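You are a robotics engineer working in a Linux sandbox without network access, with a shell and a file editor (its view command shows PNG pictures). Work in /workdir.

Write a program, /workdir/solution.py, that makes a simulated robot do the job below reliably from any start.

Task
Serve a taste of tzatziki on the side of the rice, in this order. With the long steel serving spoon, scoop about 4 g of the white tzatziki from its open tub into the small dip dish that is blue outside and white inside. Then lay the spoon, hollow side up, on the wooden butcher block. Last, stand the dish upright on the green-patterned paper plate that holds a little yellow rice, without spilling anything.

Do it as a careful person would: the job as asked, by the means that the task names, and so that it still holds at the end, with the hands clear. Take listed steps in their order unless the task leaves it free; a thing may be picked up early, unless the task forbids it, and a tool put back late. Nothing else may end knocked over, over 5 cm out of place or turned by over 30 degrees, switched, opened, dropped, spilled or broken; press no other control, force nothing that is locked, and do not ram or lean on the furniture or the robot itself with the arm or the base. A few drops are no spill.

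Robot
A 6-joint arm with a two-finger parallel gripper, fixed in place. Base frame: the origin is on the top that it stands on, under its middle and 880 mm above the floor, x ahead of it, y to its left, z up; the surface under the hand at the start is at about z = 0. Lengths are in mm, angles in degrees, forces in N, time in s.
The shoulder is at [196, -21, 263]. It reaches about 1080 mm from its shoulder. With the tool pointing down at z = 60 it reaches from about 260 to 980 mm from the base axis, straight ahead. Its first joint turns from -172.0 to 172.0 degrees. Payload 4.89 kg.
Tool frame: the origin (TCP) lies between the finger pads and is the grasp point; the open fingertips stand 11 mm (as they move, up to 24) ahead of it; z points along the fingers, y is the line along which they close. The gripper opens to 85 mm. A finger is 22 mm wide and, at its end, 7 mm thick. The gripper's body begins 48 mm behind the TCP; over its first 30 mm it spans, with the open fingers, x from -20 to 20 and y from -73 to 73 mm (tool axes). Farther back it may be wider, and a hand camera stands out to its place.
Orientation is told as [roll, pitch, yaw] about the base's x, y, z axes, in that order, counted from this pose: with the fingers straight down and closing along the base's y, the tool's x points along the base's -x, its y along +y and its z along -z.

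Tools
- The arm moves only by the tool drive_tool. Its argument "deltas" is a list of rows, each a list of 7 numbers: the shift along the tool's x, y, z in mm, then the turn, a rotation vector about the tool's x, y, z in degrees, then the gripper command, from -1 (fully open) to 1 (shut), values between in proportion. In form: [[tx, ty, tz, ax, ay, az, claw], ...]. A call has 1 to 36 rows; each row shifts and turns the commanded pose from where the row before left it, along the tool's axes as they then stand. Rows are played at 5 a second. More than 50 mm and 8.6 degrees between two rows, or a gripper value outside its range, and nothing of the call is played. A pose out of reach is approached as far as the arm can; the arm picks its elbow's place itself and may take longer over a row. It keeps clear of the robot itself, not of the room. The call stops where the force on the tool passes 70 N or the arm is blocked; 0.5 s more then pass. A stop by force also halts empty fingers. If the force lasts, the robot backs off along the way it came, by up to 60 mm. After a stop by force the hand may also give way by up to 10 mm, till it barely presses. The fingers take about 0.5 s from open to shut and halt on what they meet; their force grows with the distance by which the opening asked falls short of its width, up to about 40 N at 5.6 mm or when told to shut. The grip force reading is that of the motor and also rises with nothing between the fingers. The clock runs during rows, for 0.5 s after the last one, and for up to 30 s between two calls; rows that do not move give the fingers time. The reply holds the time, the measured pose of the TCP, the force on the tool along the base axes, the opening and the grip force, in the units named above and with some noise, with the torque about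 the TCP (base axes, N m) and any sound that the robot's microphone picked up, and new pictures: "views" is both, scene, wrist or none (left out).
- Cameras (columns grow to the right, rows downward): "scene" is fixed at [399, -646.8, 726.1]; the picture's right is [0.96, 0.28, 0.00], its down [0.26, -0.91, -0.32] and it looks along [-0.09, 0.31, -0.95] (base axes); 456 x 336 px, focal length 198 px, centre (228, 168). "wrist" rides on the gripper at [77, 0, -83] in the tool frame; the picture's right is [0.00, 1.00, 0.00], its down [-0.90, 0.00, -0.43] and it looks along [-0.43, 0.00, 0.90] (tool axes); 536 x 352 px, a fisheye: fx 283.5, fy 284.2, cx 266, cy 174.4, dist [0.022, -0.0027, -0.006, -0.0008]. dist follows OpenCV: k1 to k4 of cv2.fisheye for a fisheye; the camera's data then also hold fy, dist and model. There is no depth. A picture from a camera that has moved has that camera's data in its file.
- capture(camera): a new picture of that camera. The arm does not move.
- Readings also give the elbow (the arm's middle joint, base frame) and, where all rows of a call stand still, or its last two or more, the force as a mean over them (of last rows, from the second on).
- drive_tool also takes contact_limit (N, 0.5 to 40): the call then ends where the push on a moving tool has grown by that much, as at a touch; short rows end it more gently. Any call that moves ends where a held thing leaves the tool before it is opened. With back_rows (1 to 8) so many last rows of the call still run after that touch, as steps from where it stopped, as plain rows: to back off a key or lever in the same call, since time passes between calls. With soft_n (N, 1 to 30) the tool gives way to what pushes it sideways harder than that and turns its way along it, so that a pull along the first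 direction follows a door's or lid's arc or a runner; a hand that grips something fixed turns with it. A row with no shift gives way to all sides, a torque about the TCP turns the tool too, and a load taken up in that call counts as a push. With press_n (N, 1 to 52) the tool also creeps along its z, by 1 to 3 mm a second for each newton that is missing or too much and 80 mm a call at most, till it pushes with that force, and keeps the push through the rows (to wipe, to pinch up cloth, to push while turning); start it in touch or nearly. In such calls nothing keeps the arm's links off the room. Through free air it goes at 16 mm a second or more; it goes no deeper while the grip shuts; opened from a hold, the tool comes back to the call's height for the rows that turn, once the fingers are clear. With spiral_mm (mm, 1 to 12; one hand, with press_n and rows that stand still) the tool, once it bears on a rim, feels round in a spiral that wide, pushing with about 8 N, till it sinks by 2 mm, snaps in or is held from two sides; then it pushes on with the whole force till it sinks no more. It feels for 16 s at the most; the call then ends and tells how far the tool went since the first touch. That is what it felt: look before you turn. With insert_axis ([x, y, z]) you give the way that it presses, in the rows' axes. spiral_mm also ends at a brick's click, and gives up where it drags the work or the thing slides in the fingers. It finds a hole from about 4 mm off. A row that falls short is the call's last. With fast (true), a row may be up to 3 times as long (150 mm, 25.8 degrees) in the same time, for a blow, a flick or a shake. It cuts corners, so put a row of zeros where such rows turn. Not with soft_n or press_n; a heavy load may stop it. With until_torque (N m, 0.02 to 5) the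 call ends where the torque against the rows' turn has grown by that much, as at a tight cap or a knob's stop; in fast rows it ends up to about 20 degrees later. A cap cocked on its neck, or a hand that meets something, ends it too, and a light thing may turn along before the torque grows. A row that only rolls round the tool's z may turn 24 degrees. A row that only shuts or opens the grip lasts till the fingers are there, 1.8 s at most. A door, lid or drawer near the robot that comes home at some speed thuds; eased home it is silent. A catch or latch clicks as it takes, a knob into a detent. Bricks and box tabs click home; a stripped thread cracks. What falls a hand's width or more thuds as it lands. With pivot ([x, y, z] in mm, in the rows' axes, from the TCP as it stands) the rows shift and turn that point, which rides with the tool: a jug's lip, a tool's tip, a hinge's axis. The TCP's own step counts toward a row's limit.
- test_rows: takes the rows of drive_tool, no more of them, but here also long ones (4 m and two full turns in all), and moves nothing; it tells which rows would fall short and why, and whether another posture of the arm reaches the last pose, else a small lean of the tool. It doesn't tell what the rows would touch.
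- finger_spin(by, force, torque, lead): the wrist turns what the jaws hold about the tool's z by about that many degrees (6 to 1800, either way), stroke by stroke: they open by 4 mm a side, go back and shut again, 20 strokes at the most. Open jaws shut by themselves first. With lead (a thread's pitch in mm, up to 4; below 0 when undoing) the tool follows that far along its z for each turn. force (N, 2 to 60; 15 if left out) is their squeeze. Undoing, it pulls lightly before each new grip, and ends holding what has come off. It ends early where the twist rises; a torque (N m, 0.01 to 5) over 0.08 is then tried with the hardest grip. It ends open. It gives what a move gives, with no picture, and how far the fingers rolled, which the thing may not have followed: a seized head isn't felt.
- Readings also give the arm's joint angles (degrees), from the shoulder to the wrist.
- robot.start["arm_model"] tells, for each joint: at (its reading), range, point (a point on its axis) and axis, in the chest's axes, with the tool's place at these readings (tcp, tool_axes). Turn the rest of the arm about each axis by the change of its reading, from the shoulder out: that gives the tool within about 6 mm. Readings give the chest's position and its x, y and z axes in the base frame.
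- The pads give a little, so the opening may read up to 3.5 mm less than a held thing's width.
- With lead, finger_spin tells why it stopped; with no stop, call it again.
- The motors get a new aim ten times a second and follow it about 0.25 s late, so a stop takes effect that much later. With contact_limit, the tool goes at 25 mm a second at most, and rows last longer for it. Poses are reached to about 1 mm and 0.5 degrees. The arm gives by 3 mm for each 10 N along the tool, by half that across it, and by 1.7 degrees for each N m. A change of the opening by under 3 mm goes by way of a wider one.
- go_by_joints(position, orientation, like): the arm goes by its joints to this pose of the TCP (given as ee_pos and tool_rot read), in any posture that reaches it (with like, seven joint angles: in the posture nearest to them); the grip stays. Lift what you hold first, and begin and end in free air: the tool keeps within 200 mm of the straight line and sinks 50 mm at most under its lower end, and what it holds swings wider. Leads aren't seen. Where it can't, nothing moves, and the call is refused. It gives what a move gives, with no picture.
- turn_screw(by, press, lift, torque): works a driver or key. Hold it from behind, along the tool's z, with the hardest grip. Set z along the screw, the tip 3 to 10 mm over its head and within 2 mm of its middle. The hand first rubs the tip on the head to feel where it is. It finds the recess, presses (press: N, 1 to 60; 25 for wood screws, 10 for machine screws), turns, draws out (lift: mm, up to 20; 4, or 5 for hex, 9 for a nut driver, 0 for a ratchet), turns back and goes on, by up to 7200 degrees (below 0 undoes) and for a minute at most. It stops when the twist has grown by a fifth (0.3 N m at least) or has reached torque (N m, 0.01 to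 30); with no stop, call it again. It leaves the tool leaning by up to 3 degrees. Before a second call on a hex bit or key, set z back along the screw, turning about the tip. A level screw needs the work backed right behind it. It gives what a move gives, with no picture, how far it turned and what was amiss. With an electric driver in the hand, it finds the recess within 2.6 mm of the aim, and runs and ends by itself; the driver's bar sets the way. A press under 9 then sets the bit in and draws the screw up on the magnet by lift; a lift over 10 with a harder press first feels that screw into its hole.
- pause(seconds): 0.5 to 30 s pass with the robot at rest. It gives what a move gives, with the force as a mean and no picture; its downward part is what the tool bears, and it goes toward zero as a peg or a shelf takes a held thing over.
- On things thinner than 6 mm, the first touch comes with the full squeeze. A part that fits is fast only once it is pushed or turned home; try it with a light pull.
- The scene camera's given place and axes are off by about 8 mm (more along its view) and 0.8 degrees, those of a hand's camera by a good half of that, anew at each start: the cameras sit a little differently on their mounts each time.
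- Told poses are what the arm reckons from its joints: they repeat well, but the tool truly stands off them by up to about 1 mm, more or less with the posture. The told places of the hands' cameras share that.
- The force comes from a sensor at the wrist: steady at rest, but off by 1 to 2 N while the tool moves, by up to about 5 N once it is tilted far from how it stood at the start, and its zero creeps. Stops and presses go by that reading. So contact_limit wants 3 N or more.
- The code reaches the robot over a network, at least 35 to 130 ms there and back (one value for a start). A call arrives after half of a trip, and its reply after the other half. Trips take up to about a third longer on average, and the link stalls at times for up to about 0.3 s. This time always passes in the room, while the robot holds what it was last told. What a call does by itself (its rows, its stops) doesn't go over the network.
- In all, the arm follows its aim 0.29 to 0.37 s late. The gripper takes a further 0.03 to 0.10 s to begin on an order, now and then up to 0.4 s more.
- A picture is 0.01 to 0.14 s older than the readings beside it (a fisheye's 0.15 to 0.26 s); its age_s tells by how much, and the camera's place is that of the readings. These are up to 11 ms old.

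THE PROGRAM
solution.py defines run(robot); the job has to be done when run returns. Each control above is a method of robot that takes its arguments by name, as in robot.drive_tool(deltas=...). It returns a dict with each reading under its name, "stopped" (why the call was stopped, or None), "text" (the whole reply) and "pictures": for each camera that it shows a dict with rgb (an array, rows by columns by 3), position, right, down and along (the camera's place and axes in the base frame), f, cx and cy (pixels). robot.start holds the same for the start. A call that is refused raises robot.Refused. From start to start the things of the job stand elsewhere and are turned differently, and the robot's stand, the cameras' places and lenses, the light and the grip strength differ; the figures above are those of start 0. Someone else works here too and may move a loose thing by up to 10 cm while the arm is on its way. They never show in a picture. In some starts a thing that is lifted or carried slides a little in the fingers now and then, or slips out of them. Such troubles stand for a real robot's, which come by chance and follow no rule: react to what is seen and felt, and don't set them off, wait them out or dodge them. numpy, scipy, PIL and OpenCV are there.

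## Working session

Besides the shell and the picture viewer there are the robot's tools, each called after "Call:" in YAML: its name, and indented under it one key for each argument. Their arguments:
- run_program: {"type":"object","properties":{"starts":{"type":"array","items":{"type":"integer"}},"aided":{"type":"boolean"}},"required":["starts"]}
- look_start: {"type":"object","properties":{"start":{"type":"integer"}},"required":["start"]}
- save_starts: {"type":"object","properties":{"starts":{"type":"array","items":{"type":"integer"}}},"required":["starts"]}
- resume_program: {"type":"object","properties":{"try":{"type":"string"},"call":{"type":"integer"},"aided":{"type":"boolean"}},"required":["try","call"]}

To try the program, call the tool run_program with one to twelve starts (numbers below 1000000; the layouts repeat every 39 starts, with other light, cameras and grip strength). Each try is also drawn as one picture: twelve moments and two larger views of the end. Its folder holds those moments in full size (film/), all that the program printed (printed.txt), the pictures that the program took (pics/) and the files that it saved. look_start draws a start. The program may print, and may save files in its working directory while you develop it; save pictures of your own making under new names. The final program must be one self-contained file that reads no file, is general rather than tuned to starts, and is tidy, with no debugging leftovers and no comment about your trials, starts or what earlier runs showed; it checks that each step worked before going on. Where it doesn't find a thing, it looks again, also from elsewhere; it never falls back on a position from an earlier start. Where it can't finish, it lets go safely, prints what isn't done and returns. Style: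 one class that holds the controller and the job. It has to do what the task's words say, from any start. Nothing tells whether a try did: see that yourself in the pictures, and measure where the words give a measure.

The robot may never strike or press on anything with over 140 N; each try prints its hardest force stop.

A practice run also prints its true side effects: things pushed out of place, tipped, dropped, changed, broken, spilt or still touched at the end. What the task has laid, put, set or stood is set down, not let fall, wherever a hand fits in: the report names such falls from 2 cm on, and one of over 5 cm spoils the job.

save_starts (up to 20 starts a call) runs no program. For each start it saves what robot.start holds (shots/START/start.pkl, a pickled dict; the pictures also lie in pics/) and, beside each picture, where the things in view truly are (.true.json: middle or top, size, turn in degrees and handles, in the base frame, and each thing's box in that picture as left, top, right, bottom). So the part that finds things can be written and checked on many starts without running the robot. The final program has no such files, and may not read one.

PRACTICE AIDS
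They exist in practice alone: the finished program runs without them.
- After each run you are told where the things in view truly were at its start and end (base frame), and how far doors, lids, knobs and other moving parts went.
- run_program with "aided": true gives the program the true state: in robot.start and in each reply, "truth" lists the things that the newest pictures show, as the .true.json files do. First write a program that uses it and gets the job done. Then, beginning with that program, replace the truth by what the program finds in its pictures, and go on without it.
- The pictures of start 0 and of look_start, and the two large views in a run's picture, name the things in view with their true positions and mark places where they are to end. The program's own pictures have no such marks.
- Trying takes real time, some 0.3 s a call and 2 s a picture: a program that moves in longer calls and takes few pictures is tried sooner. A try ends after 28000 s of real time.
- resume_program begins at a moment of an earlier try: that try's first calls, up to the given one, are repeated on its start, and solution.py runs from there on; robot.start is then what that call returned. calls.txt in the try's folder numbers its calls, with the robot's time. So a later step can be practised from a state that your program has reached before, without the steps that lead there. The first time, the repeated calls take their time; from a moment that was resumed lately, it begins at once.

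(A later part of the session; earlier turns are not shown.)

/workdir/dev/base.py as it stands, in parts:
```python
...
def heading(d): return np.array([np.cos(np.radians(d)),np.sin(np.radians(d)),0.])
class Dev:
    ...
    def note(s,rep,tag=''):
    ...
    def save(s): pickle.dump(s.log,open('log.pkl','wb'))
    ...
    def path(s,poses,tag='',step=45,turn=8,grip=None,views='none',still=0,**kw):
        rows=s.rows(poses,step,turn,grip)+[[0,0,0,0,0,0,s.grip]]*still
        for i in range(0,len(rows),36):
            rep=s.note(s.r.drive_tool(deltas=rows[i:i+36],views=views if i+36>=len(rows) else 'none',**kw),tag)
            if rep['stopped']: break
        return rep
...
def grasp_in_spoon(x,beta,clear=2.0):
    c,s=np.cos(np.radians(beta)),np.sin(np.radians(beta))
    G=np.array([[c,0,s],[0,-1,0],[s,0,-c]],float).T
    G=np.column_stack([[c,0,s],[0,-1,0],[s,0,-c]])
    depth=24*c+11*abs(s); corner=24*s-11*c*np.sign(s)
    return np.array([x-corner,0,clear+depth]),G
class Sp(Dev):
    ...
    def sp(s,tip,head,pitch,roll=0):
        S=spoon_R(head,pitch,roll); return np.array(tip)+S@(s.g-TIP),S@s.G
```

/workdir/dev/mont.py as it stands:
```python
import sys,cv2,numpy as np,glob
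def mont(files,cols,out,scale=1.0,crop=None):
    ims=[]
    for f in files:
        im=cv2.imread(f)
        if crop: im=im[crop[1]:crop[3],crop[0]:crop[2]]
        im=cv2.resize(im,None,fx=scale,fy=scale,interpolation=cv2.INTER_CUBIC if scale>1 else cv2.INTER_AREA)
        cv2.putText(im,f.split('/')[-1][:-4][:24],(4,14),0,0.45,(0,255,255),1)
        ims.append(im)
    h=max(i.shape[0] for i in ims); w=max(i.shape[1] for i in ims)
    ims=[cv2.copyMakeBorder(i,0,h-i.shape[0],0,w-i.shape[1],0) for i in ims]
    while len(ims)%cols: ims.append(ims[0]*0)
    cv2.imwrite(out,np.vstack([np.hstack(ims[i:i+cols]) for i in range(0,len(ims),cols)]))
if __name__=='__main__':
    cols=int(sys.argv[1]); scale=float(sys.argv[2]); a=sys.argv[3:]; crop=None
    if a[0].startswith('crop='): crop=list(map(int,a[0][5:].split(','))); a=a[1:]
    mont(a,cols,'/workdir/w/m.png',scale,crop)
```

Call:
resume_program:
  try: "004_start2"
  call: 5
  aided: true

```text
start 2: the program ran to its end; ended at 48 s after 9 calls; force stops 0; side effects: serving spoon is still touched; picture: runs/005_start2/film.png
truly, at the start (base frame, mm): serving spoon middle [582.0, 220.0, 11.0], turned 82.0 degrees; tzatziki tub middle [393.0, -134.0, 34.0], turned 83.0 degrees; dip dish middle [224.0, -381.0, 15.0], turned 30.0 degrees; butcher block middle [801.0, -222.0, 30.0], turned 180.0 degrees; paper plate middle [770.0, -345.0, 73.0], turned 180.0 degrees; pepper shaker middle [335.0, -340.0, 44.0], turned -150.0 degrees; paper bowl middle [564.0, -429.0, 81.0], turned -180.0 degrees; salt shaker middle [325.0, -425.0, 44.0], turned 180.0 degrees; tzatziki tub lid middle [365.0, 0.0, 5.0], turned 180.0 degrees
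truly, at the end (base frame, mm): serving spoon middle [327.0, -201.0, 96.0], turned 45.0 degrees; tzatziki tub middle [393.0, -134.0, 34.0], turned 83.0 degrees; dip dish middle [224.0, -381.0, 15.0], turned 30.0 degrees; butcher block middle [801.0, -222.0, 30.0], turned 180.0 degrees; paper plate middle [770.0, -345.0, 73.0], turned 180.0 degrees; pepper shaker middle [335.0, -340.0, 44.0], turned -150.0 degrees; salt shaker middle [325.0, -425.0, 44.0], turned 180.0 degrees; plastic fork middle [190.0, -60.0, 6.0], turned -96.0 degrees; tzatziki tub lid middle [365.0, 0.0, 5.0], turned 180.0 degrees; paper bowl middle [564.0, -429.0, 81.0], turned -180.0 degrees
yaw': 45.0, 'tilt': 0, 'foot_top_z': [84.0, 106.0], 'handles': [[300.0, -227.0, 95.0]]} {'name': 'tzatziki tub', 'centre': [393.0, -134.0, 34.0], 'size': [110.0, 110.0, 67.0], 'yaw': 83.0, 'tilt': 0, 'foot_top_z': [0.0, 67.0]}
e: [0.39, 2.85, 0.59]
wrist_torque: [-0.37, 0.18, -0.18]
width: 11.7
grip_force: 30.1
joint angles: [-88.8, 6.2, 0.0, 143.4, 119.2, 62.4, 38.7]
elbow: [68.1, -46.0, 685.8]
joints allow a turn about the tool's z of: [130.0, -210.0]
chest position: [-0.1, -0.0, 262.9]
chest axes: [[1.0, 0.0, 0.0], [0.0, 1.0, 0.0], [0.0, 0.0, 1.0]]
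dip t 31.2 [326.4, -200.3, 113.3] [0.3, 7.9, -134.8] F [0.3, 0.4, -0.2] T [-0.08, 0.07, 0.0] w 11.7 29.7 
raise t 34.1 [313.9, -213.0, 93.1] [-0.3, 29.8, -135.2] F [0.2, 2.1, 0.8] T [-0.35, 0.15, -0.12] w 11.7 29.7 
out t 36.0 [310.7, -216.7, 112.1] [0.2, 40.5, -135.0] F [0.2, 2.6, 0.8] T [-0.41, 0.18, -0.21] w 11.7 29.9 
{'name': 'serving spoon', 'centre': [326.0, -201.0, 95.0], 'size': [268.0, 57.0, 21.0], 'yaw': 45.0, 'tilt': 0, 'foot_top_z': [85.0, 106.0], 'handles': [[300.0, -227.0, 95.0]]} {'name': 'tzatziki tub', 'centre': [393.0, -134.0, 34.0], 'size': [110.0, 110.0, 67.0], 'yaw': 83.0, 'tilt': 0, 'foot_top_z': [0.0, 67.0]}
e: [0.27, 2.92, 1.04]
wrist_torque: [-0.41, 0.18, -0.21]
width: 11.7
grip_force: 29.9
joint angles: [-89.2, 6.1, 0.0, 143.6, 119.2, 62.0, 38.2]
elbow: [68.1, -45.0, 686.0]
joints allow a turn about the tool's z of: [130.0, -210.0]
chest position: [-0.1, -0.0, 262.9]
chest axes: [[1.0, 0.0, 0.0], [0.0, 1.0, 0.0], [0.0, 0.0, 1.0]]
dip t 42.7 [334.3, -193.0, 117.0] [0.2, 1.7, -135.0] F [0.0, 0.0, -0.4] T [-0.02, 0.02, 0.0] w 11.7 29.7 
raise t 46.0 [313.6, -213.5, 93.7] [-0.3, 30.2, -135.3] F [0.4, 2.6, 0.0] T [-0.38, 0.12, -0.15] w 11.7 29.8 
out t 47.9 [311.7, -216.4, 112.9] [0.3, 39.9, -135.0] F [0.0, 3.1, 0.7] T [-0.47, 0.14, -0.26] w 11.7 29.9 
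{'name': 'serving spoon', 'centre': [327.0, -201.0, 96.0], 'size': [268.0, 57.0, 21.0], 'yaw': 45.0, 'tilt': 1, 'foot_top_z': [83.0, 109.0], 'handles': [[301.0, -227.0, 96.0]]} {'name': 'tzatziki tub', 'centre': [393.0, -134.0, 34.0], 'size': [110.0, 110.0, 67.0], 'yaw': 83.0, 'tilt': 0, 'foot_top_z': [0.0, 67.0]}
ce: [0.17, 3.14, 0.7]
wrist_torque: [-0.47, 0.14, -0.26]
width: 11.7
grip_force: 29.9
joint angles: [-88.8, 5.7, 0.0, 143.8, 119.6, 62.2, 38.7]
elbow: [68.0, -42.0, 686.0]
joints allow a turn about the tool's z of: [130.0, -210.0]
chest position: [-0.1, -0.0, 262.9]
chest axes: [[1.0, 0.0, 0.0], [0.0, 1.0, 0.0], [0.0, 0.0, 1.0]]
```

```bash
cd /workdir; python3 dev/mont.py 3 2 crop=150,0,390,160 $(ls runs/005_start2/pics/*wrist.png | tail -9)
```

```text
(no output)
```

View /workdir/w/m.png

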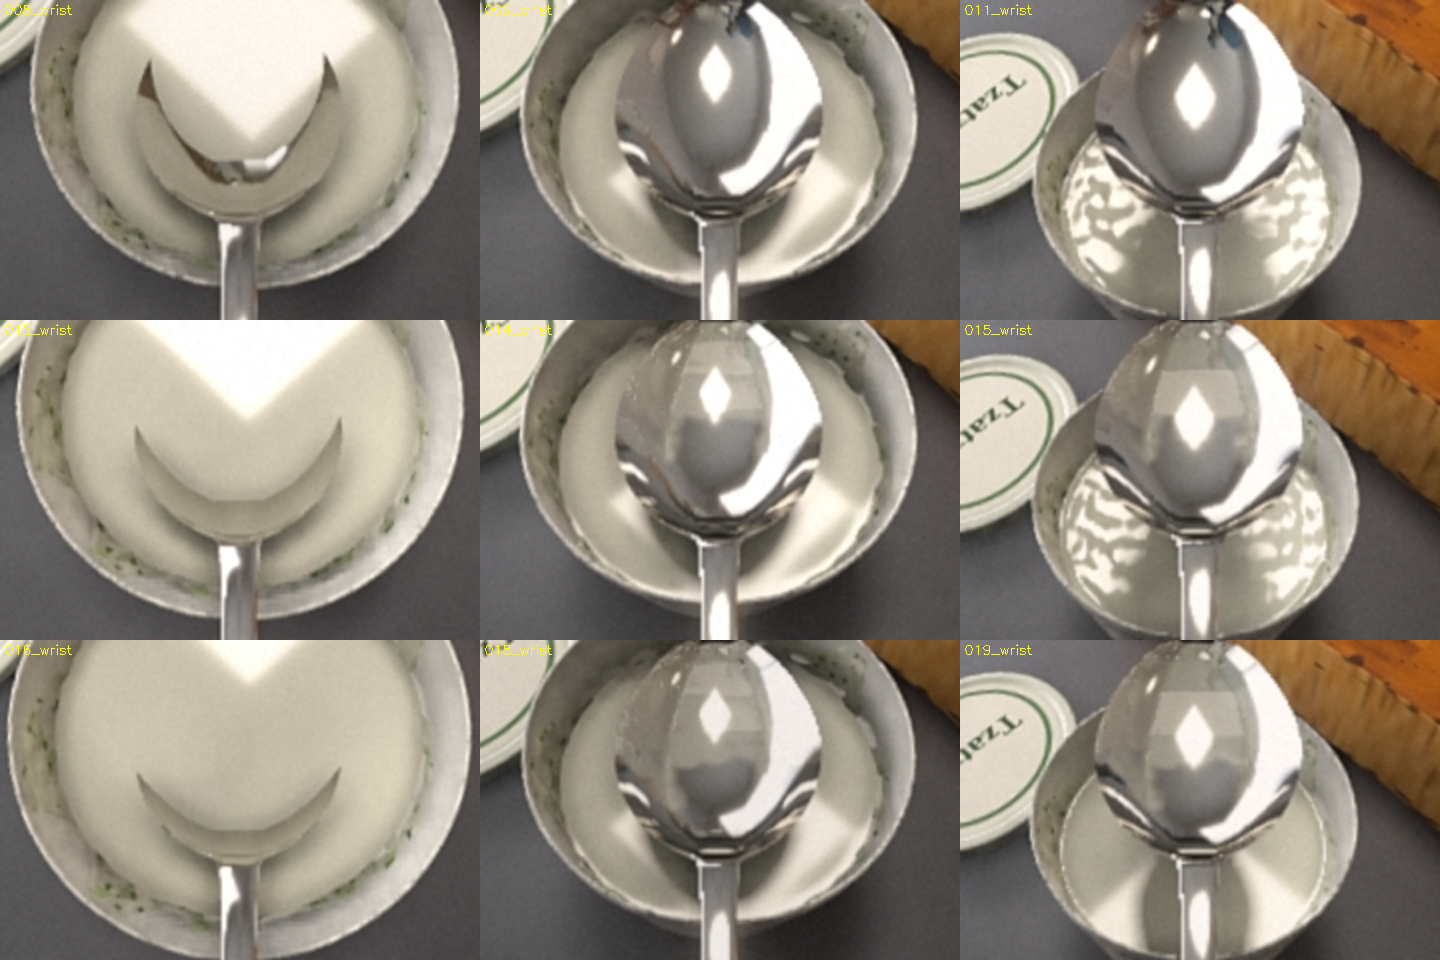

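```bash
cd /workdir/dev && cat > e3.py <<'E'
def run(robot):
    d=Sp(robot); d.grip=1; d.g,d.G=grasp_in_spoon(-15,40)
    tub=np.array([393.,-134,0]); dish=np.array([224.,-381,0])
    h=45; a=heading(h)
    def at(x,z,p): return d.sp(tub+x*a+z*Z,h,p)
    d.path([at(15,60,42),at(25,22,38),at(38,20,29)],'dip',step=6,turn=3,still=10,views='wrist')
    d.path([at(41,31,22)],'r1',step=3,turn=2,still=2,views='wrist')
    d.path([at(43,41,16)],'r2',step=3,turn=2,still=2,views='wrist')
    d.path([at(44,47,12),at(44,58,6),at(44,72,0)],'raise',step=4,turn=3,still=2,views='wrist')
    d.path([at(40,100,0)],'out',step=10,turn=3,still=12,views='wrist')
    h2=90; b=heading(h2)
    def ad(x,z,p): return d.sp(dish+x*b+z*Z,h2,p)
    d.path([at(40,150,0),d.sp([400,-200,150],90,0),ad(10,150,0),ad(10,60,0)],'over dish',step=25,turn=4,still=2,views='wrist')
    for p in (15,30,45,70):
        d.path([ad(5,30 if p>30 else 45,p)],'tip%d'%p,step=10,turn=4,still=10,views='wrist')
    d.path([ad(5,30,70)],'wait',still=30,views='wrist')
    d.path([ad(5,60,60),ad(60,120,60)],'up',still=2,views='wrist')
    d.path([ad(130,120,60)],'up',still=2,views='wrist')
    d.save()
E
cat base.py e3.py > ../solution.py
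```

```text
(no output)
```

Call:
resume_program:
  try: "004_start2"
  call: 5

```text
start 2: the program ran to its end; ended at 63 s after 13 calls; force stops 0; side effects: serving spoon tipped; serving spoon is still touched; picture: runs/006_start2/film.png
truly, at the start (base frame, mm): serving spoon middle [582.0, 220.0, 11.0], turned 82.0 degrees; tzatziki tub middle [393.0, -134.0, 34.0], turned 83.0 degrees; dip dish middle [224.0, -381.0, 15.0], turned 30.0 degrees; butcher block middle [801.0, -222.0, 30.0], turned 180.0 degrees; paper plate middle [770.0, -345.0, 73.0], turned 180.0 degrees; pepper shaker middle [335.0, -340.0, 44.0], turned -150.0 degrees; paper bowl middle [564.0, -429.0, 81.0], turned -180.0 degrees; salt shaker middle [325.0, -425.0, 44.0], turned 180.0 degrees; tzatziki tub lid middle [365.0, 0.0, 5.0], turned 180.0 degrees
truly, at the end (base frame, mm): serving spoon middle [224.0, -323.0, 234.0], turned 90.0 degrees; tzatziki tub middle [393.0, -134.0, 34.0], turned 83.0 degrees; dip dish middle [224.0, -381.0, 15.0], turned 30.0 degrees; butcher block middle [801.0, -222.0, 30.0], turned 180.0 degrees; paper plate middle [770.0, -345.0, 73.0], turned 180.0 degrees; pepper shaker middle [335.0, -340.0, 44.0], turned -150.0 degrees; salt shaker middle [325.0, -425.0, 44.0], turned 180.0 degrees; lid middle [-100.0, -430.0, 282.0], turned -170.0 degrees; plastic fork middle [190.0, -60.0, 6.0], turned -96.0 degrees; olive oil bottle middle [-100.0, -430.0, 144.0], turned -170.0 degrees; paper bowl middle [564.0, -429.0, 81.0], turned -180.0 degrees; tzatziki tub lid middle [365.0, 0.0, 5.0], turned 180.0 degrees
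start t 15.0 [326.0, -203.3, 199.2] [0.2, -5.1, -135.0] F [-0.1, -0.6, -0.5] T [0.07, -0.01, 0.0] w 11.7 30.4 
dip t 21.1 [326.6, -198.9, 106.3] [-0.1, 11.0, -135.0] F [-0.1, 0.6, 0.3] T [-0.13, 0.04, -0.02] w 11.7 29.8 
r1 t 23.0 [323.1, -203.9, 100.2] [0.0, 18.1, -134.9] F [0.4, 1.1, 0.1] T [-0.19, 0.1, -0.05] w 11.7 29.8 
r2 t 24.7 [319.9, -207.9, 96.3] [-0.2, 24.1, -135.0] F [0.6, 1.7, 0.3] T [-0.28, 0.16, -0.07] w 11.7 30.1 
raise t 27.4 [313.4, -212.9, 83.9] [0.0, 39.9, -135.2] F [0.5, 2.7, 0.8] T [-0.42, 0.21, -0.19] w 11.7 29.7 
out t 31.1 [310.9, -216.0, 111.7] [0.0, 39.9, -135.2] F [0.5, 2.5, 0.9] T [-0.4, 0.2, -0.19] w 11.7 30.0 
over dish t 38.0 [225.6, -527.7, 71.5] [0.1, 40.0, -89.7] F [1.3, 3.7, -0.2] T [-0.52, 0.14, 0.08] w 11.7 30.0 
tip15 t 41.5 [224.3, -523.3, 97.6] [0.0, 25.0, -89.9] F [1.7, 1.8, -0.7] T [-0.28, 0.22, 0.07] w 11.7 29.7 
tip30 t 45.2 [224.0, -504.3, 132.6] [0.1, 10.0, -89.9] F [0.7, 0.9, -0.8] T [-0.17, 0.09, 0.0] w 11.7 29.7 
tip45 t 48.7 [223.1, -478.1, 148.7] [0.0, -4.8, -90.3] F [0.0, -0.6, -0.8] T [0.05, -0.03, 0.0] w 11.7 29.7 
tip70 t 52.8 [224.6, -418.5, 180.7] [0.0, -30.2, -90.1] F [-0.9, -2.5, -0.3] T [0.36, -0.13, 0.1] w 11.7 29.5 
wait t 59.7 [223.8, -418.0, 180.8] [0.0, -30.2, -90.1] F [-0.8, -2.0, -0.2] T [0.3, -0.12, 0.09] w 11.7 29.6 
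up t 61.6 [224.1, -388.8, 261.0] [-0.2, -19.9, -89.6] F [-0.5, -1.7, -0.4] T [0.26, -0.09, 0.03] w 11.7 29.8 
up t 63.1 [224.4, -318.9, 261.3] [-0.1, -19.9, -90.1] F [-0.2, -2.3, -0.2] T [0.33, -0.04, 0.05] w 11.7 30.1
```

```bash
cd /workdir; python3 dev/mont.py 5 1.5 crop=150,0,390,260 $(ls runs/006_start2/pics/*wrist.png | tail -13)
```

```text
(no output)
```

View /workdir/w/m.png

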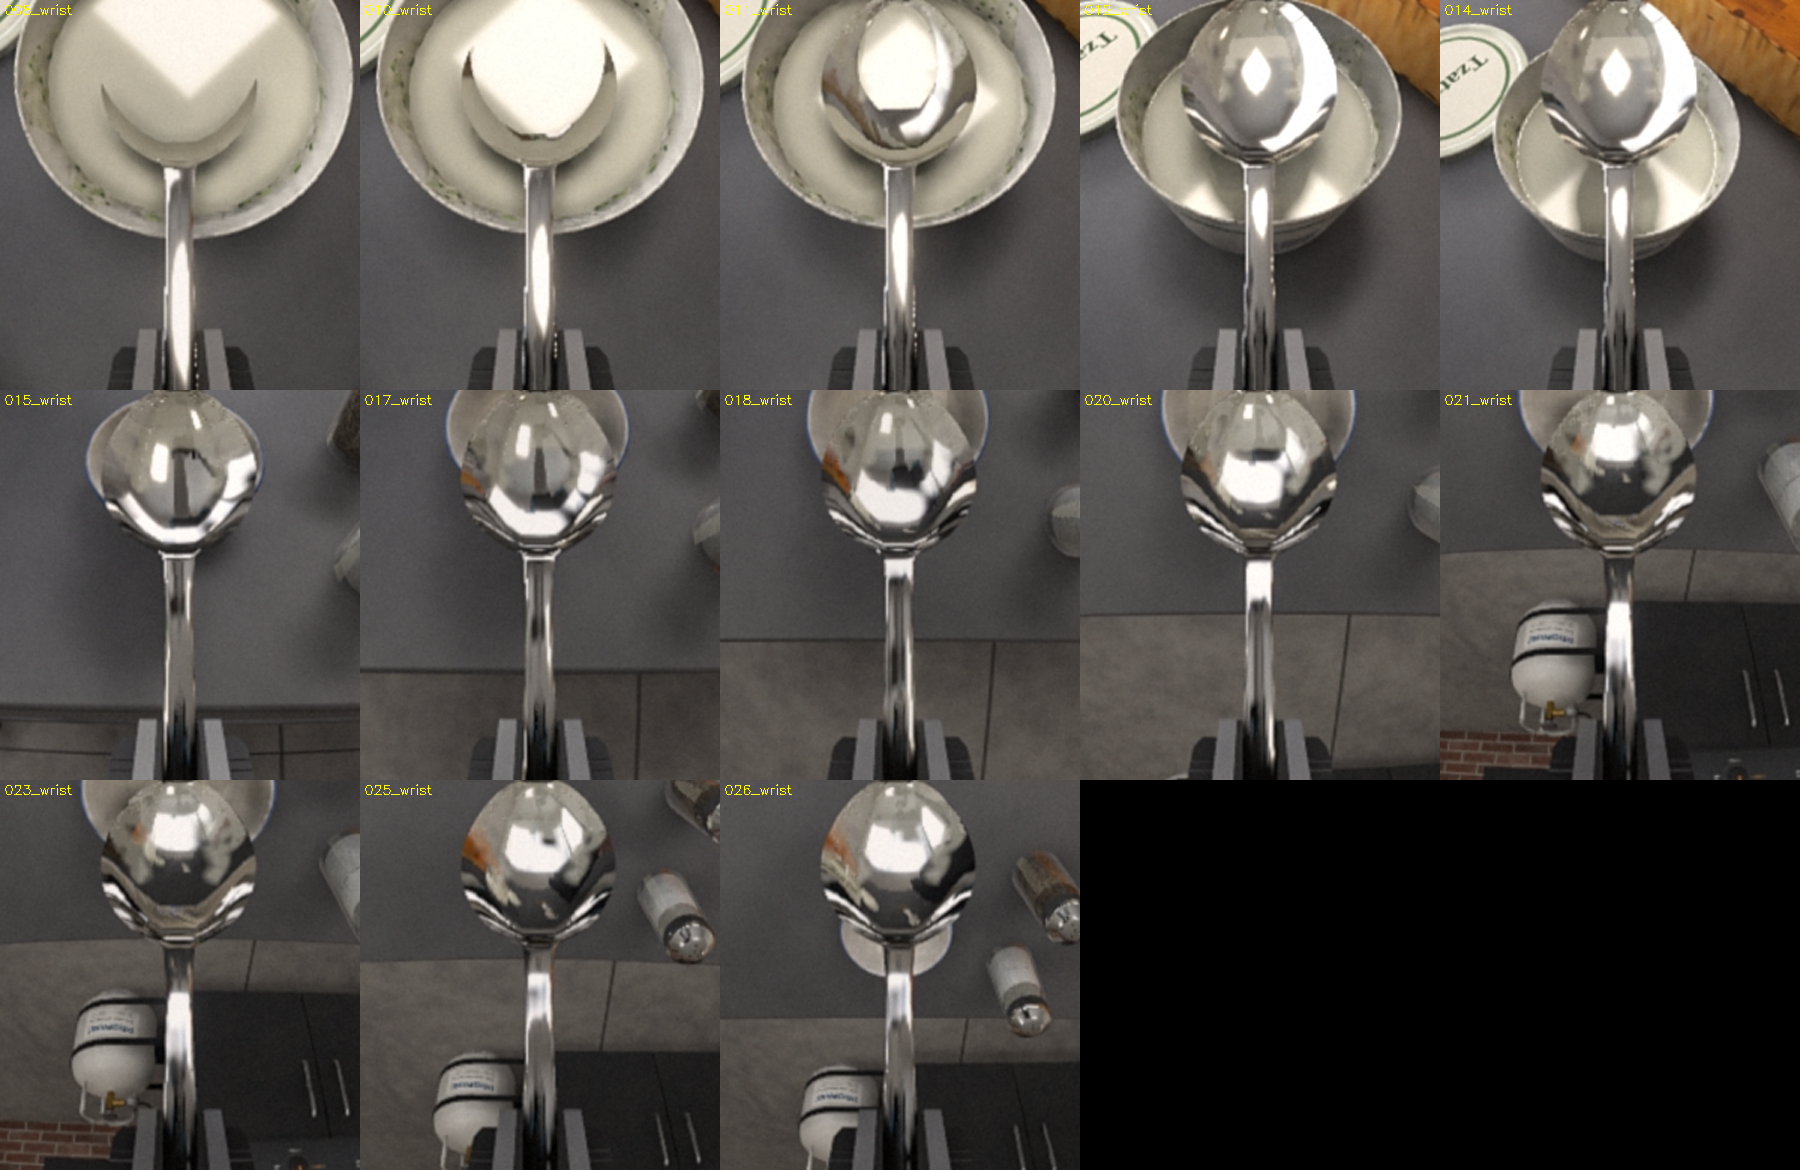

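```bash
cd /workdir/dev && cat > e3.py <<'E'
def run(robot):
    d=Sp(robot); d.grip=1; d.g,d.G=grasp_in_spoon(-15,40)
    tub=np.array([393.,-134,0]); dish=np.array([224.,-381,0])
    d.path([d.sp(dish+[-85,35,80],90,40)],'look',still=2,views='wrist')
    d.path([d.sp(dish+[-80,35,25],90,30)],'look',still=2,views='wrist')
    for i in range(6):
        r=robot.pause(seconds=30); print(r['t'],r['mean force'],r['wrist_torque'])
    d.save()
E
cat base.py e3.py > ../solution.py
```

```text
(no output)
```

Call:
resume_program:
  try: "006_start2"
  call: 18

```text
start 2: the program ran to its end; ended at 250 s after 8 calls; force stops 0; side effects: serving spoon is still touched; picture: runs/007_start2/film.png
truly, at the start (base frame, mm): serving spoon middle [582.0, 220.0, 11.0], turned 82.0 degrees; tzatziki tub middle [393.0, -134.0, 34.0], turned 83.0 degrees; dip dish middle [224.0, -381.0, 15.0], turned 30.0 degrees; butcher block middle [801.0, -222.0, 30.0], turned 180.0 degrees; paper plate middle [770.0, -345.0, 73.0], turned 180.0 degrees; pepper shaker middle [335.0, -340.0, 44.0], turned -150.0 degrees; paper bowl middle [564.0, -429.0, 81.0], turned -180.0 degrees; salt shaker middle [325.0, -425.0, 44.0], turned 180.0 degrees; tzatziki tub lid middle [365.0, 0.0, 5.0], turned 180.0 degrees
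truly, at the end (base frame, mm): serving spoon middle [145.0, -464.0, 87.0], turned 90.0 degrees; tzatziki tub middle [393.0, -134.0, 34.0], turned 83.0 degrees; dip dish middle [224.0, -381.0, 15.0], turned 30.0 degrees; butcher block middle [801.0, -222.0, 30.0], turned 180.0 degrees; paper plate middle [770.0, -345.0, 73.0], turned 180.0 degrees; salt shaker middle [325.0, -425.0, 44.0], turned 180.0 degrees; pepper shaker middle [335.0, -340.0, 44.0], turned -150.0 degrees; olive oil bottle middle [-100.0, -430.0, 144.0], turned -170.0 degrees; lid middle [-100.0, -430.0, 282.0], turned -170.0 degrees; paper cup middle [-230.0, -410.0, 56.0], turned 180.0 degrees; paper bowl middle [564.0, -429.0, 81.0], turned -180.0 degrees; plastic fork middle [190.0, -60.0, 6.0], turned -96.0 degrees
start t 63.1 [224.4, -319.3, 261.3] [-0.1, -19.9, -90.1] F [-0.2, -2.3, -0.2] T [0.33, -0.04, 0.05] w 11.7 30.4 
look t 65.1 [139.0, -457.8, 188.9] [0.1, -0.1, -90.1] F [-0.2, 0.1, -0.4] T [-0.03, -0.04, 0.0] w 11.7 29.8 
look t 66.6 [144.4, -474.4, 113.8] [0.1, 9.9, -90.1] F [0.5, 0.6, -0.3] T [-0.15, 0.07, 0.0] w 11.7 29.8 
97.1 [0.39, 0.82, -0.55] [-0.17, 0.09, -0.01]
127.7 [0.69, 0.79, -0.54] [-0.14, 0.02, -0.01]
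158.2 [0.49, 1.0, -0.44] [-0.2, 0.06, -0.01]
188.8 [0.49, 1.05, -0.69] [-0.2, 0.07, 0.0]
219.3 [0.56, 0.98, -0.71] [-0.13, 0.07, -0.01]
249.8 [0.54, 0.75, -0.69] [-0.14, 0.05, -0.01]
```

```bash
cd /workdir; python3 dev/mont.py 2 2 crop=150,0,536,260 $(ls runs/007_start2/pics/*wrist.png | tail -2)
```

```text
(no output)
```

View /workdir/w/m.png

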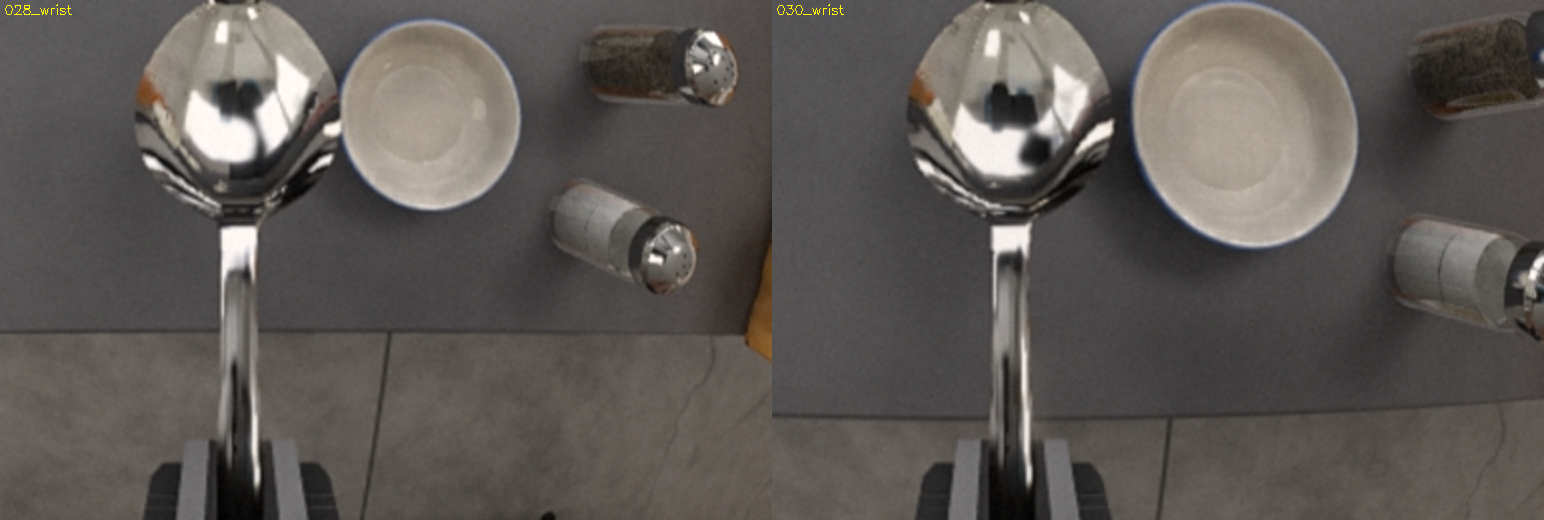

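View /workdir/runs/006_start2/film.png

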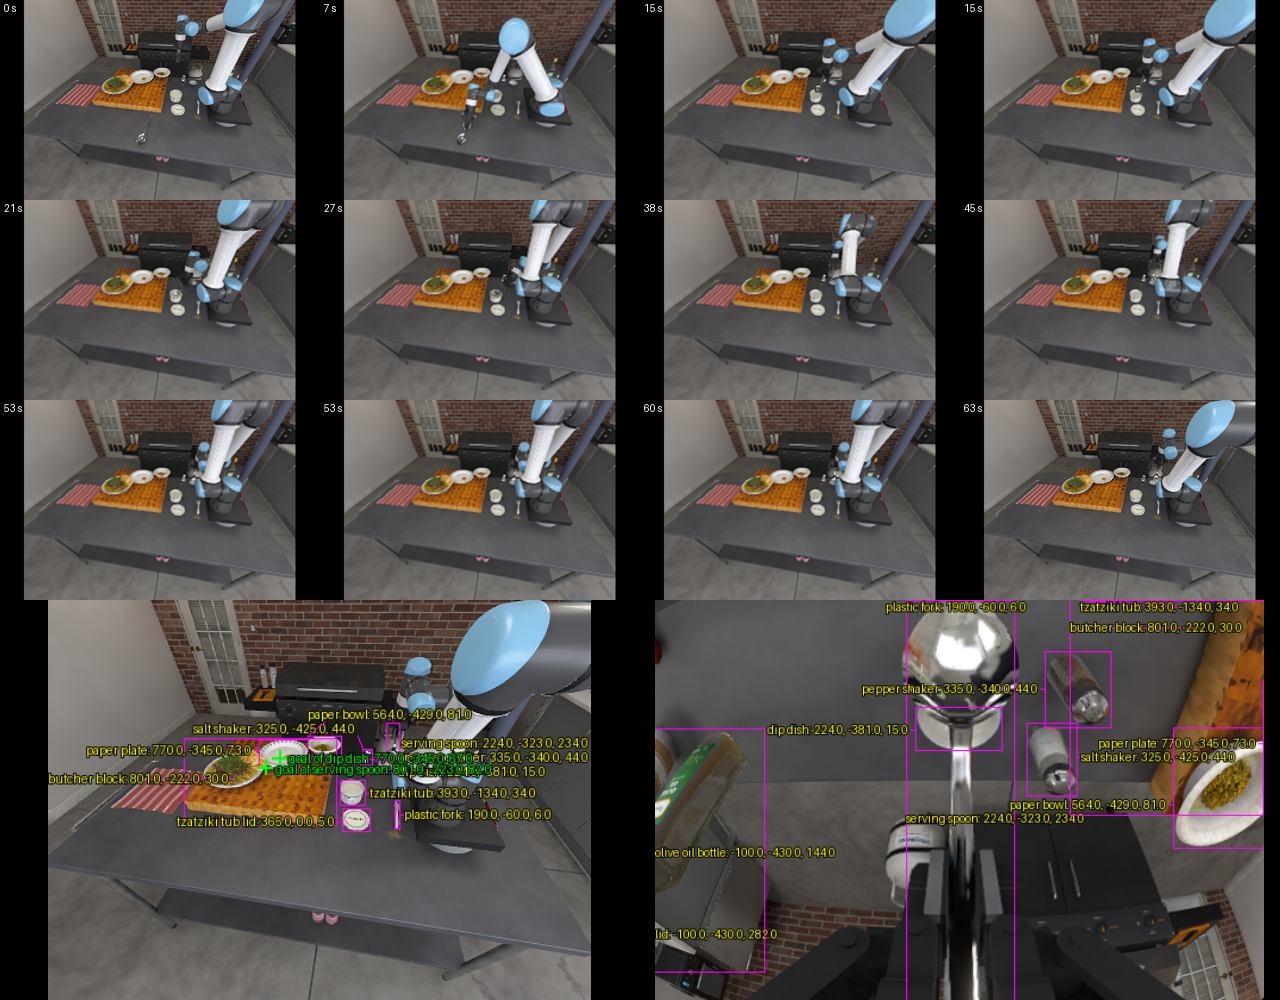

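```bash
cd /workdir/dev && cat > e3.py <<'E'
def run(robot):
    d=Sp(robot); d.grip=1; d.g,d.G=grasp_in_spoon(-15,40)
    tub=np.array([393.,-134,0]); dish=np.array([224.,-381,0])
    h=45; a=heading(h)
    def at(x,z,p,r=0): return d.sp(tub+x*a+z*Z,h,p,r)
    d.path([at(15,60,42),at(25,18,40),at(37,13,32)],'dip',step=6,turn=3,still=2,views='wrist')
    robot.pause(seconds=20); d.note(robot.capture(camera='wrist'))
    d.path([at(41,31,22),at(43,41,15),at(44,50,9),at(44,72,-3)],'raise',step=20,turn=8,views='wrist')
    d.path([at(40,80,-15)],'back',step=10,turn=3,still=5,views='wrist')
    d.path([at(40,80,0),at(30,50,20),at(41,32,20)],'dip',step=6,turn=3,still=2)
    robot.pause(seconds=10); d.note(robot.capture(camera='wrist'))
    for z,p in ((38,16),(42,13),(45,11.5),(48,10),(52,8),(58,5)):
        d.path([at(44,z,p)],'r',step=3,turn=2,still=2,views='wrist')
    d.save()
E
cat base.py e3.py > ../solution.py
```

```text
(no output)
```

Call:
resume_program:
  try: "004_start2"
  call: 5

```text
start 2: the program crashed; ended at 40 s after 3 calls; force stops 0; side effects: serving spoon is still touched; picture: runs/008_start2/film.png
truly, at the start (base frame, mm): serving spoon middle [582.0, 220.0, 11.0], turned 82.0 degrees; tzatziki tub middle [393.0, -134.0, 34.0], turned 83.0 degrees; dip dish middle [224.0, -381.0, 15.0], turned 30.0 degrees; butcher block middle [801.0, -222.0, 30.0], turned 180.0 degrees; paper plate middle [770.0, -345.0, 73.0], turned 180.0 degrees; pepper shaker middle [335.0, -340.0, 44.0], turned -150.0 degrees; paper bowl middle [564.0, -429.0, 81.0], turned -180.0 degrees; salt shaker middle [325.0, -425.0, 44.0], turned 180.0 degrees; tzatziki tub lid middle [365.0, 0.0, 5.0], turned 180.0 degrees
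truly, at the end (base frame, mm): serving spoon middle [336.0, -189.0, 80.0], turned 45.0 degrees; tzatziki tub middle [393.0, -134.0, 34.0], turned 83.0 degrees; dip dish middle [224.0, -381.0, 15.0], turned 30.0 degrees; butcher block middle [801.0, -222.0, 30.0], turned 180.0 degrees; paper plate middle [770.0, -345.0, 73.0], turned 180.0 degrees; pepper shaker middle [335.0, -340.0, 44.0], turned -150.0 degrees; plastic fork middle [190.0, -60.0, 6.0], turned -96.0 degrees; tzatziki tub lid middle [365.0, 0.0, 5.0], turned 180.0 degrees; salt shaker middle [325.0, -425.0, 44.0], turned 180.0 degrees; paper bowl middle [564.0, -429.0, 81.0], turned -180.0 degrees
start t 15.0 [326.0, -203.3, 199.2] [0.2, -5.1, -135.0] F [-0.1, -0.6, -0.5] T [0.07, -0.01, 0.0] w 11.7 30.4 
dip t 19.5 [329.8, -196.6, 106.0] [-0.2, 8.1, -135.0] F [-0.1, 0.7, -0.2] T [-0.11, 0.01, -0.02] w 11.7 29.8 
Traceback (most recent call last):
  File "solution.py", line 80, in run
    robot.pause(seconds=20); d.note(robot.capture(camera='wrist'))
                             ~~~~~~^^^^^^^^^^^^^^^^^^^^^^^^^^^^^^^
  File "solution.py", line 22, in note
    print(tag,'t',rep['t'],rep['ee_pos'],rep['tool_rot'],'F',rep['contact_force'],'T',rep['wrist_torque'],'w',rep['width'],rep['grip_force'],rep['stopped'] or '')
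                  ~~~^^^^^
KeyError: 't'
```

```bash
cd /workdir; python3 dev/mont.py 4 2.4 crop=180,0,360,150 $(ls runs/008_start2/pics/*wrist.png | tail -11)
```

```text
(no output)
```

View /workdir/w/m.png

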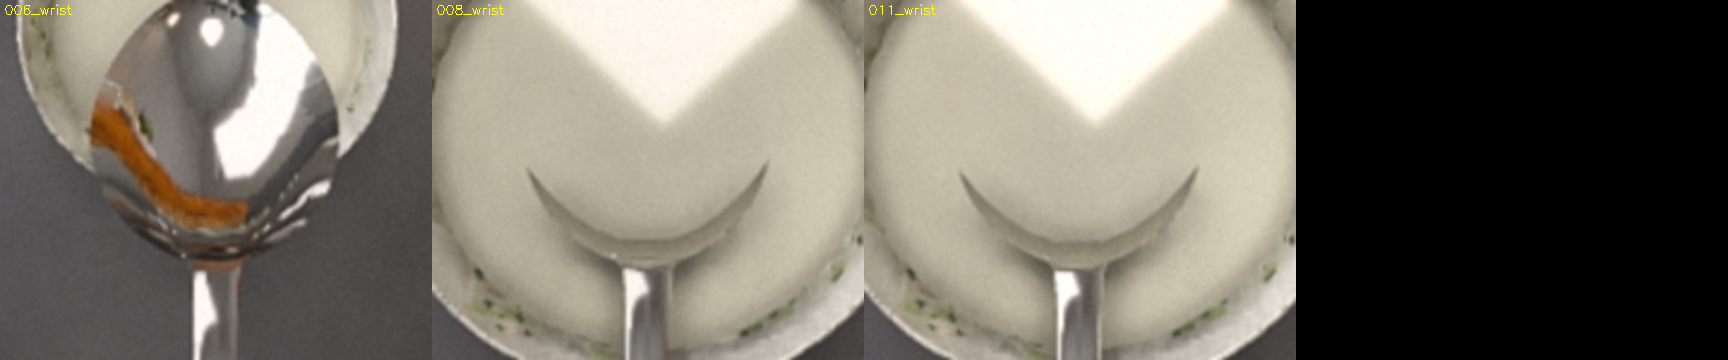

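```bash
cd /workdir/dev && sed -i "s/d.note(robot.capture(camera='wrist'))/d.log.append(('cap',robot.capture(camera='wrist')))/" e3.py && cat base.py e3.py > ../solution.py
```

```text
(no output)
```

Call:
resume_program:
  try: "004_start2"
  call: 5

```text
start 2: the program ran to its end; ended at 69 s after 14 calls; force stops 0; side effects: serving spoon is still touched; picture: runs/009_start2/film.png
truly, at the start (base frame, mm): serving spoon middle [582.0, 220.0, 11.0], turned 82.0 degrees; tzatziki tub middle [393.0, -134.0, 34.0], turned 83.0 degrees; dip dish middle [224.0, -381.0, 15.0], turned 30.0 degrees; butcher block middle [801.0, -222.0, 30.0], turned 180.0 degrees; paper plate middle [770.0, -345.0, 73.0], turned 180.0 degrees; pepper shaker middle [335.0, -340.0, 44.0], turned -150.0 degrees; paper bowl middle [564.0, -429.0, 81.0], turned -180.0 degrees; salt shaker middle [325.0, -425.0, 44.0], turned 180.0 degrees; tzatziki tub lid middle [365.0, 0.0, 5.0], turned 180.0 degrees
truly, at the end (base frame, mm): serving spoon middle [330.0, -197.0, 68.0], turned 45.0 degrees; tzatziki tub middle [393.0, -134.0, 34.0], turned 83.0 degrees; dip dish middle [224.0, -381.0, 15.0], turned 30.0 degrees; butcher block middle [801.0, -222.0, 30.0], turned 180.0 degrees; paper plate middle [770.0, -345.0, 73.0], turned 180.0 degrees; pepper shaker middle [335.0, -340.0, 44.0], turned -150.0 degrees; plastic fork middle [190.0, -60.0, 6.0], turned -96.0 degrees; salt shaker middle [325.0, -425.0, 44.0], turned 180.0 degrees; tzatziki tub lid middle [365.0, 0.0, 5.0], turned 180.0 degrees; paper bowl middle [564.0, -429.0, 81.0], turned -180.0 degrees
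start t 15.0 [326.0, -203.3, 199.2] [0.2, -5.1, -135.0] F [-0.1, -0.6, -0.5] T [0.07, -0.01, 0.0] w 11.7 30.4 
dip t 19.5 [329.0, -196.0, 105.9] [-0.1, 8.1, -135.0] F [-0.1, 0.6, 0.1] T [-0.11, 0.02, -0.02] w 11.7 29.8 
raise t 42.0 [313.6, -214.0, 76.0] [-0.2, 43.0, -135.2] F [0.5, 3.3, 0.8] T [-0.46, 0.21, -0.23] w 11.7 29.7 
back t 44.7 [312.4, -214.7, 55.4] [-0.1, 55.3, -135.2] F [0.4, 5.1, 22.9] T [-0.51, 0.27, -0.33] w 11.7 30.0 
dip t 49.4 [321.3, -204.9, 91.6] [0.1, 19.6, -134.9] F [-0.3, 1.3, -0.2] T [-0.22, 0.0, -0.07] w 11.7 29.0 
r t 61.7 [321.0, -207.1, 93.1] [0.0, 23.8, -134.9] F [0.3, 2.0, 0.1] T [-0.31, 0.1, -0.11] w 11.7 30.1 
r t 63.2 [318.4, -208.4, 88.5] [0.1, 27.1, -134.9] F [0.6, 1.7, 0.3] T [-0.28, 0.17, -0.07] w 11.7 29.4 
r t 64.5 [317.3, -208.9, 88.0] [-0.2, 28.4, -135.0] F [0.3, 2.4, 0.4] T [-0.38, 0.14, -0.14] w 11.7 30.1 
r t 65.8 [317.3, -210.0, 86.5] [-0.1, 30.1, -135.0] F [0.7, 2.2, 0.6] T [-0.38, 0.19, -0.11] w 11.7 29.9 
r t 67.1 [316.2, -211.2, 85.8] [0.3, 31.9, -134.8] F [0.1, 2.4, 0.4] T [-0.38, 0.11, -0.16] w 11.7 29.8 
r t 68.6 [315.3, -212.3, 83.2] [-0.3, 35.2, -135.2] F [0.1, 2.8, 1.2] T [-0.48, 0.16, -0.21] w 11.7 29.8
```

```bash
cd /workdir; python3 dev/mont.py 5 2 crop=180,0,360,150 $(ls runs/009_start2/pics/*wrist.png | tail -10)
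```

```text
(no output)
```

View /workdir/w/m.png

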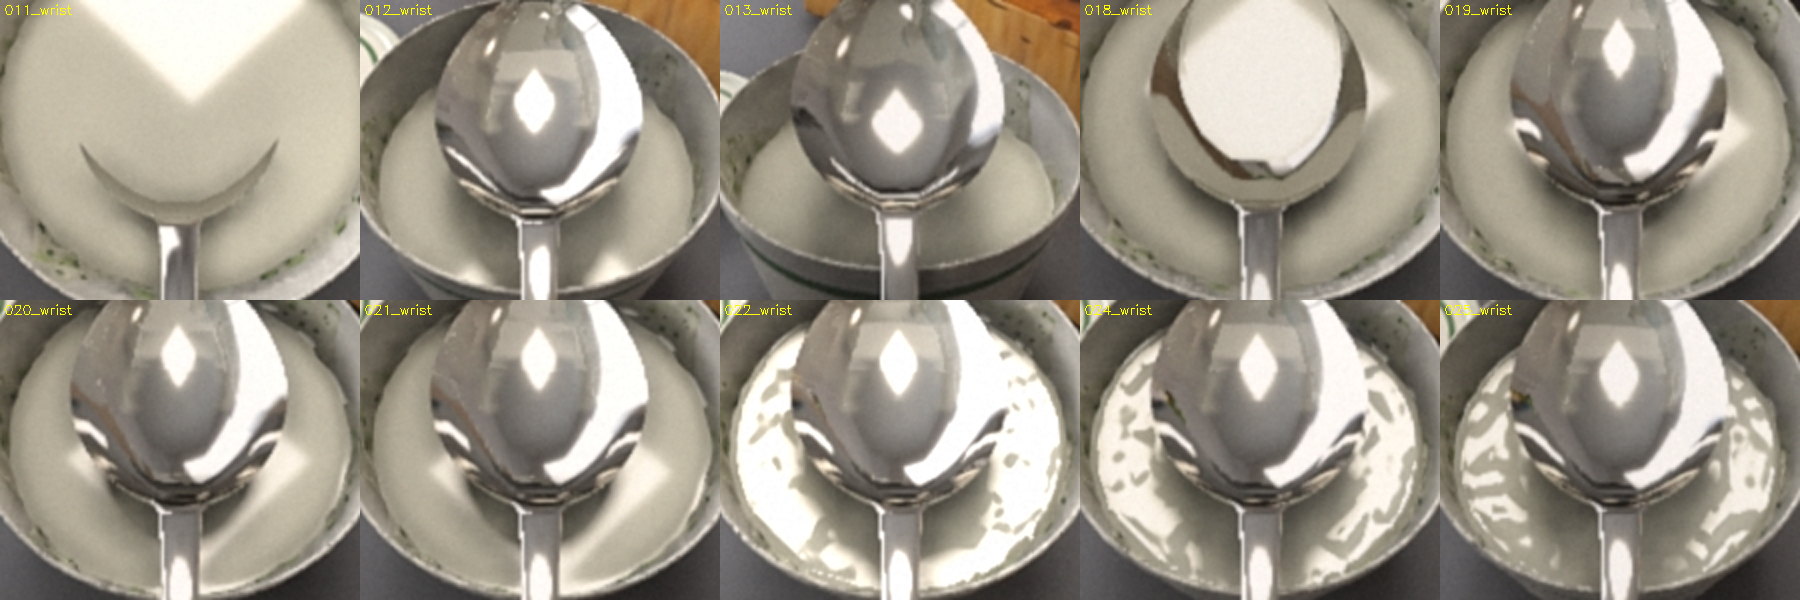

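```bash
cd /workdir; python3 dev/mont.py 3 4.4 crop=200,0,340,120 runs/005_start2/pics/{011,015}_wrist.png runs/006_start2/pics/{013,014,015,017}_wrist.png
```

```text
[ WARN:0@0.031] global loadsave.cpp:275 findDecoder imread_('runs/006_start2/pics/013_wrist.png'): can't open/read file: check file path/integrity
Traceback (most recent call last):
  File "/workdir/dev/mont.py", line 17, in <module>
    mont(a,cols,'/workdir/w/m.png',scale,crop)
    ~~~~^^^^^^^^^^^^^^^^^^^^^^^^^^^^^^^^^^^^^^
  File "/workdir/dev/mont.py", line 6, in mont
    if crop: im=im[crop[1]:crop[3],crop[0]:crop[2]]
                ~~^^^^^^^^^^^^^^^^^^^^^^^^^^^^^^^^^
TypeError: 'NoneType' object is not subscriptable
```

View /workdir/w/m.png

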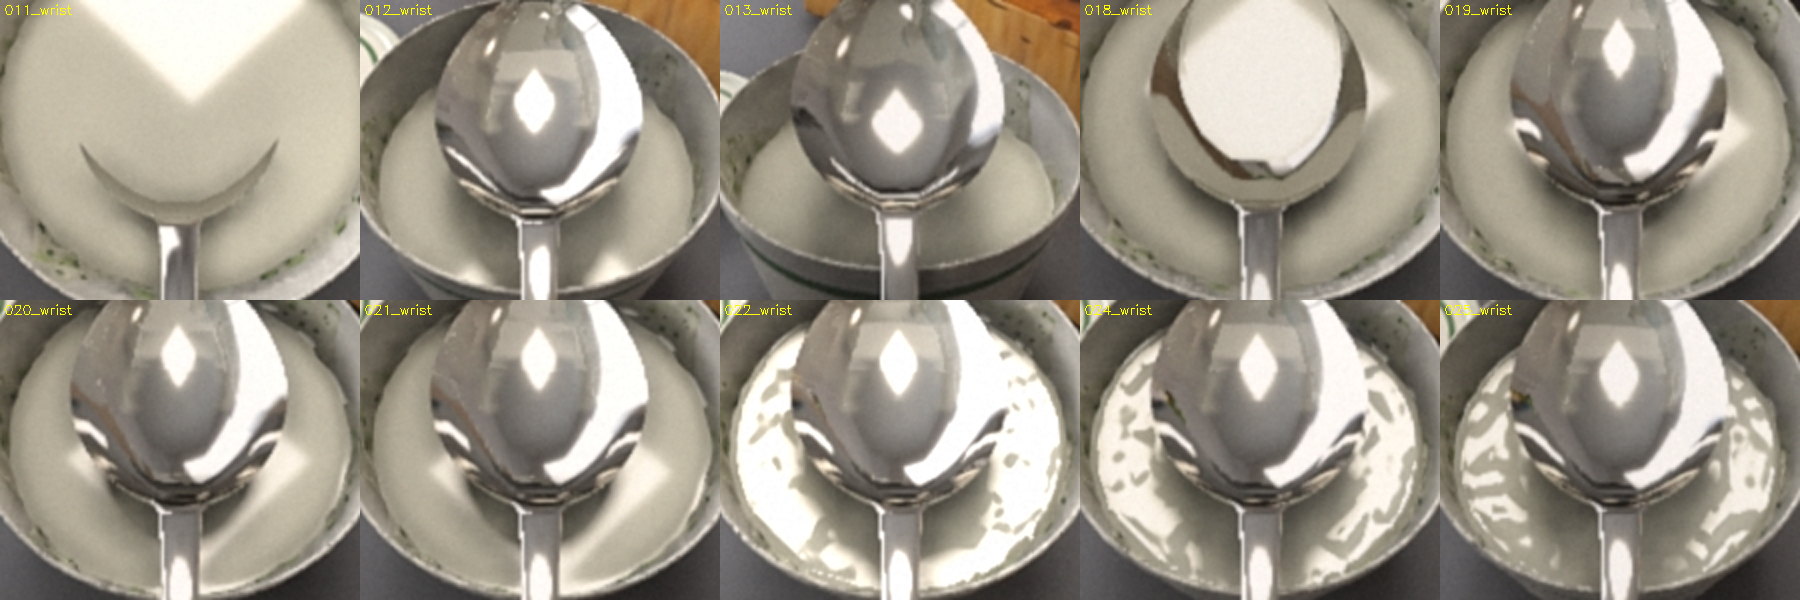

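```bash
cd /workdir; python3 dev/mont.py 3 4 crop=200,0,340,120 runs/005_start2/pics/{011,015}_wrist.png runs/006_start2/pics/{012,014,015,017}_wrist.png
```

```text
(no output)
```

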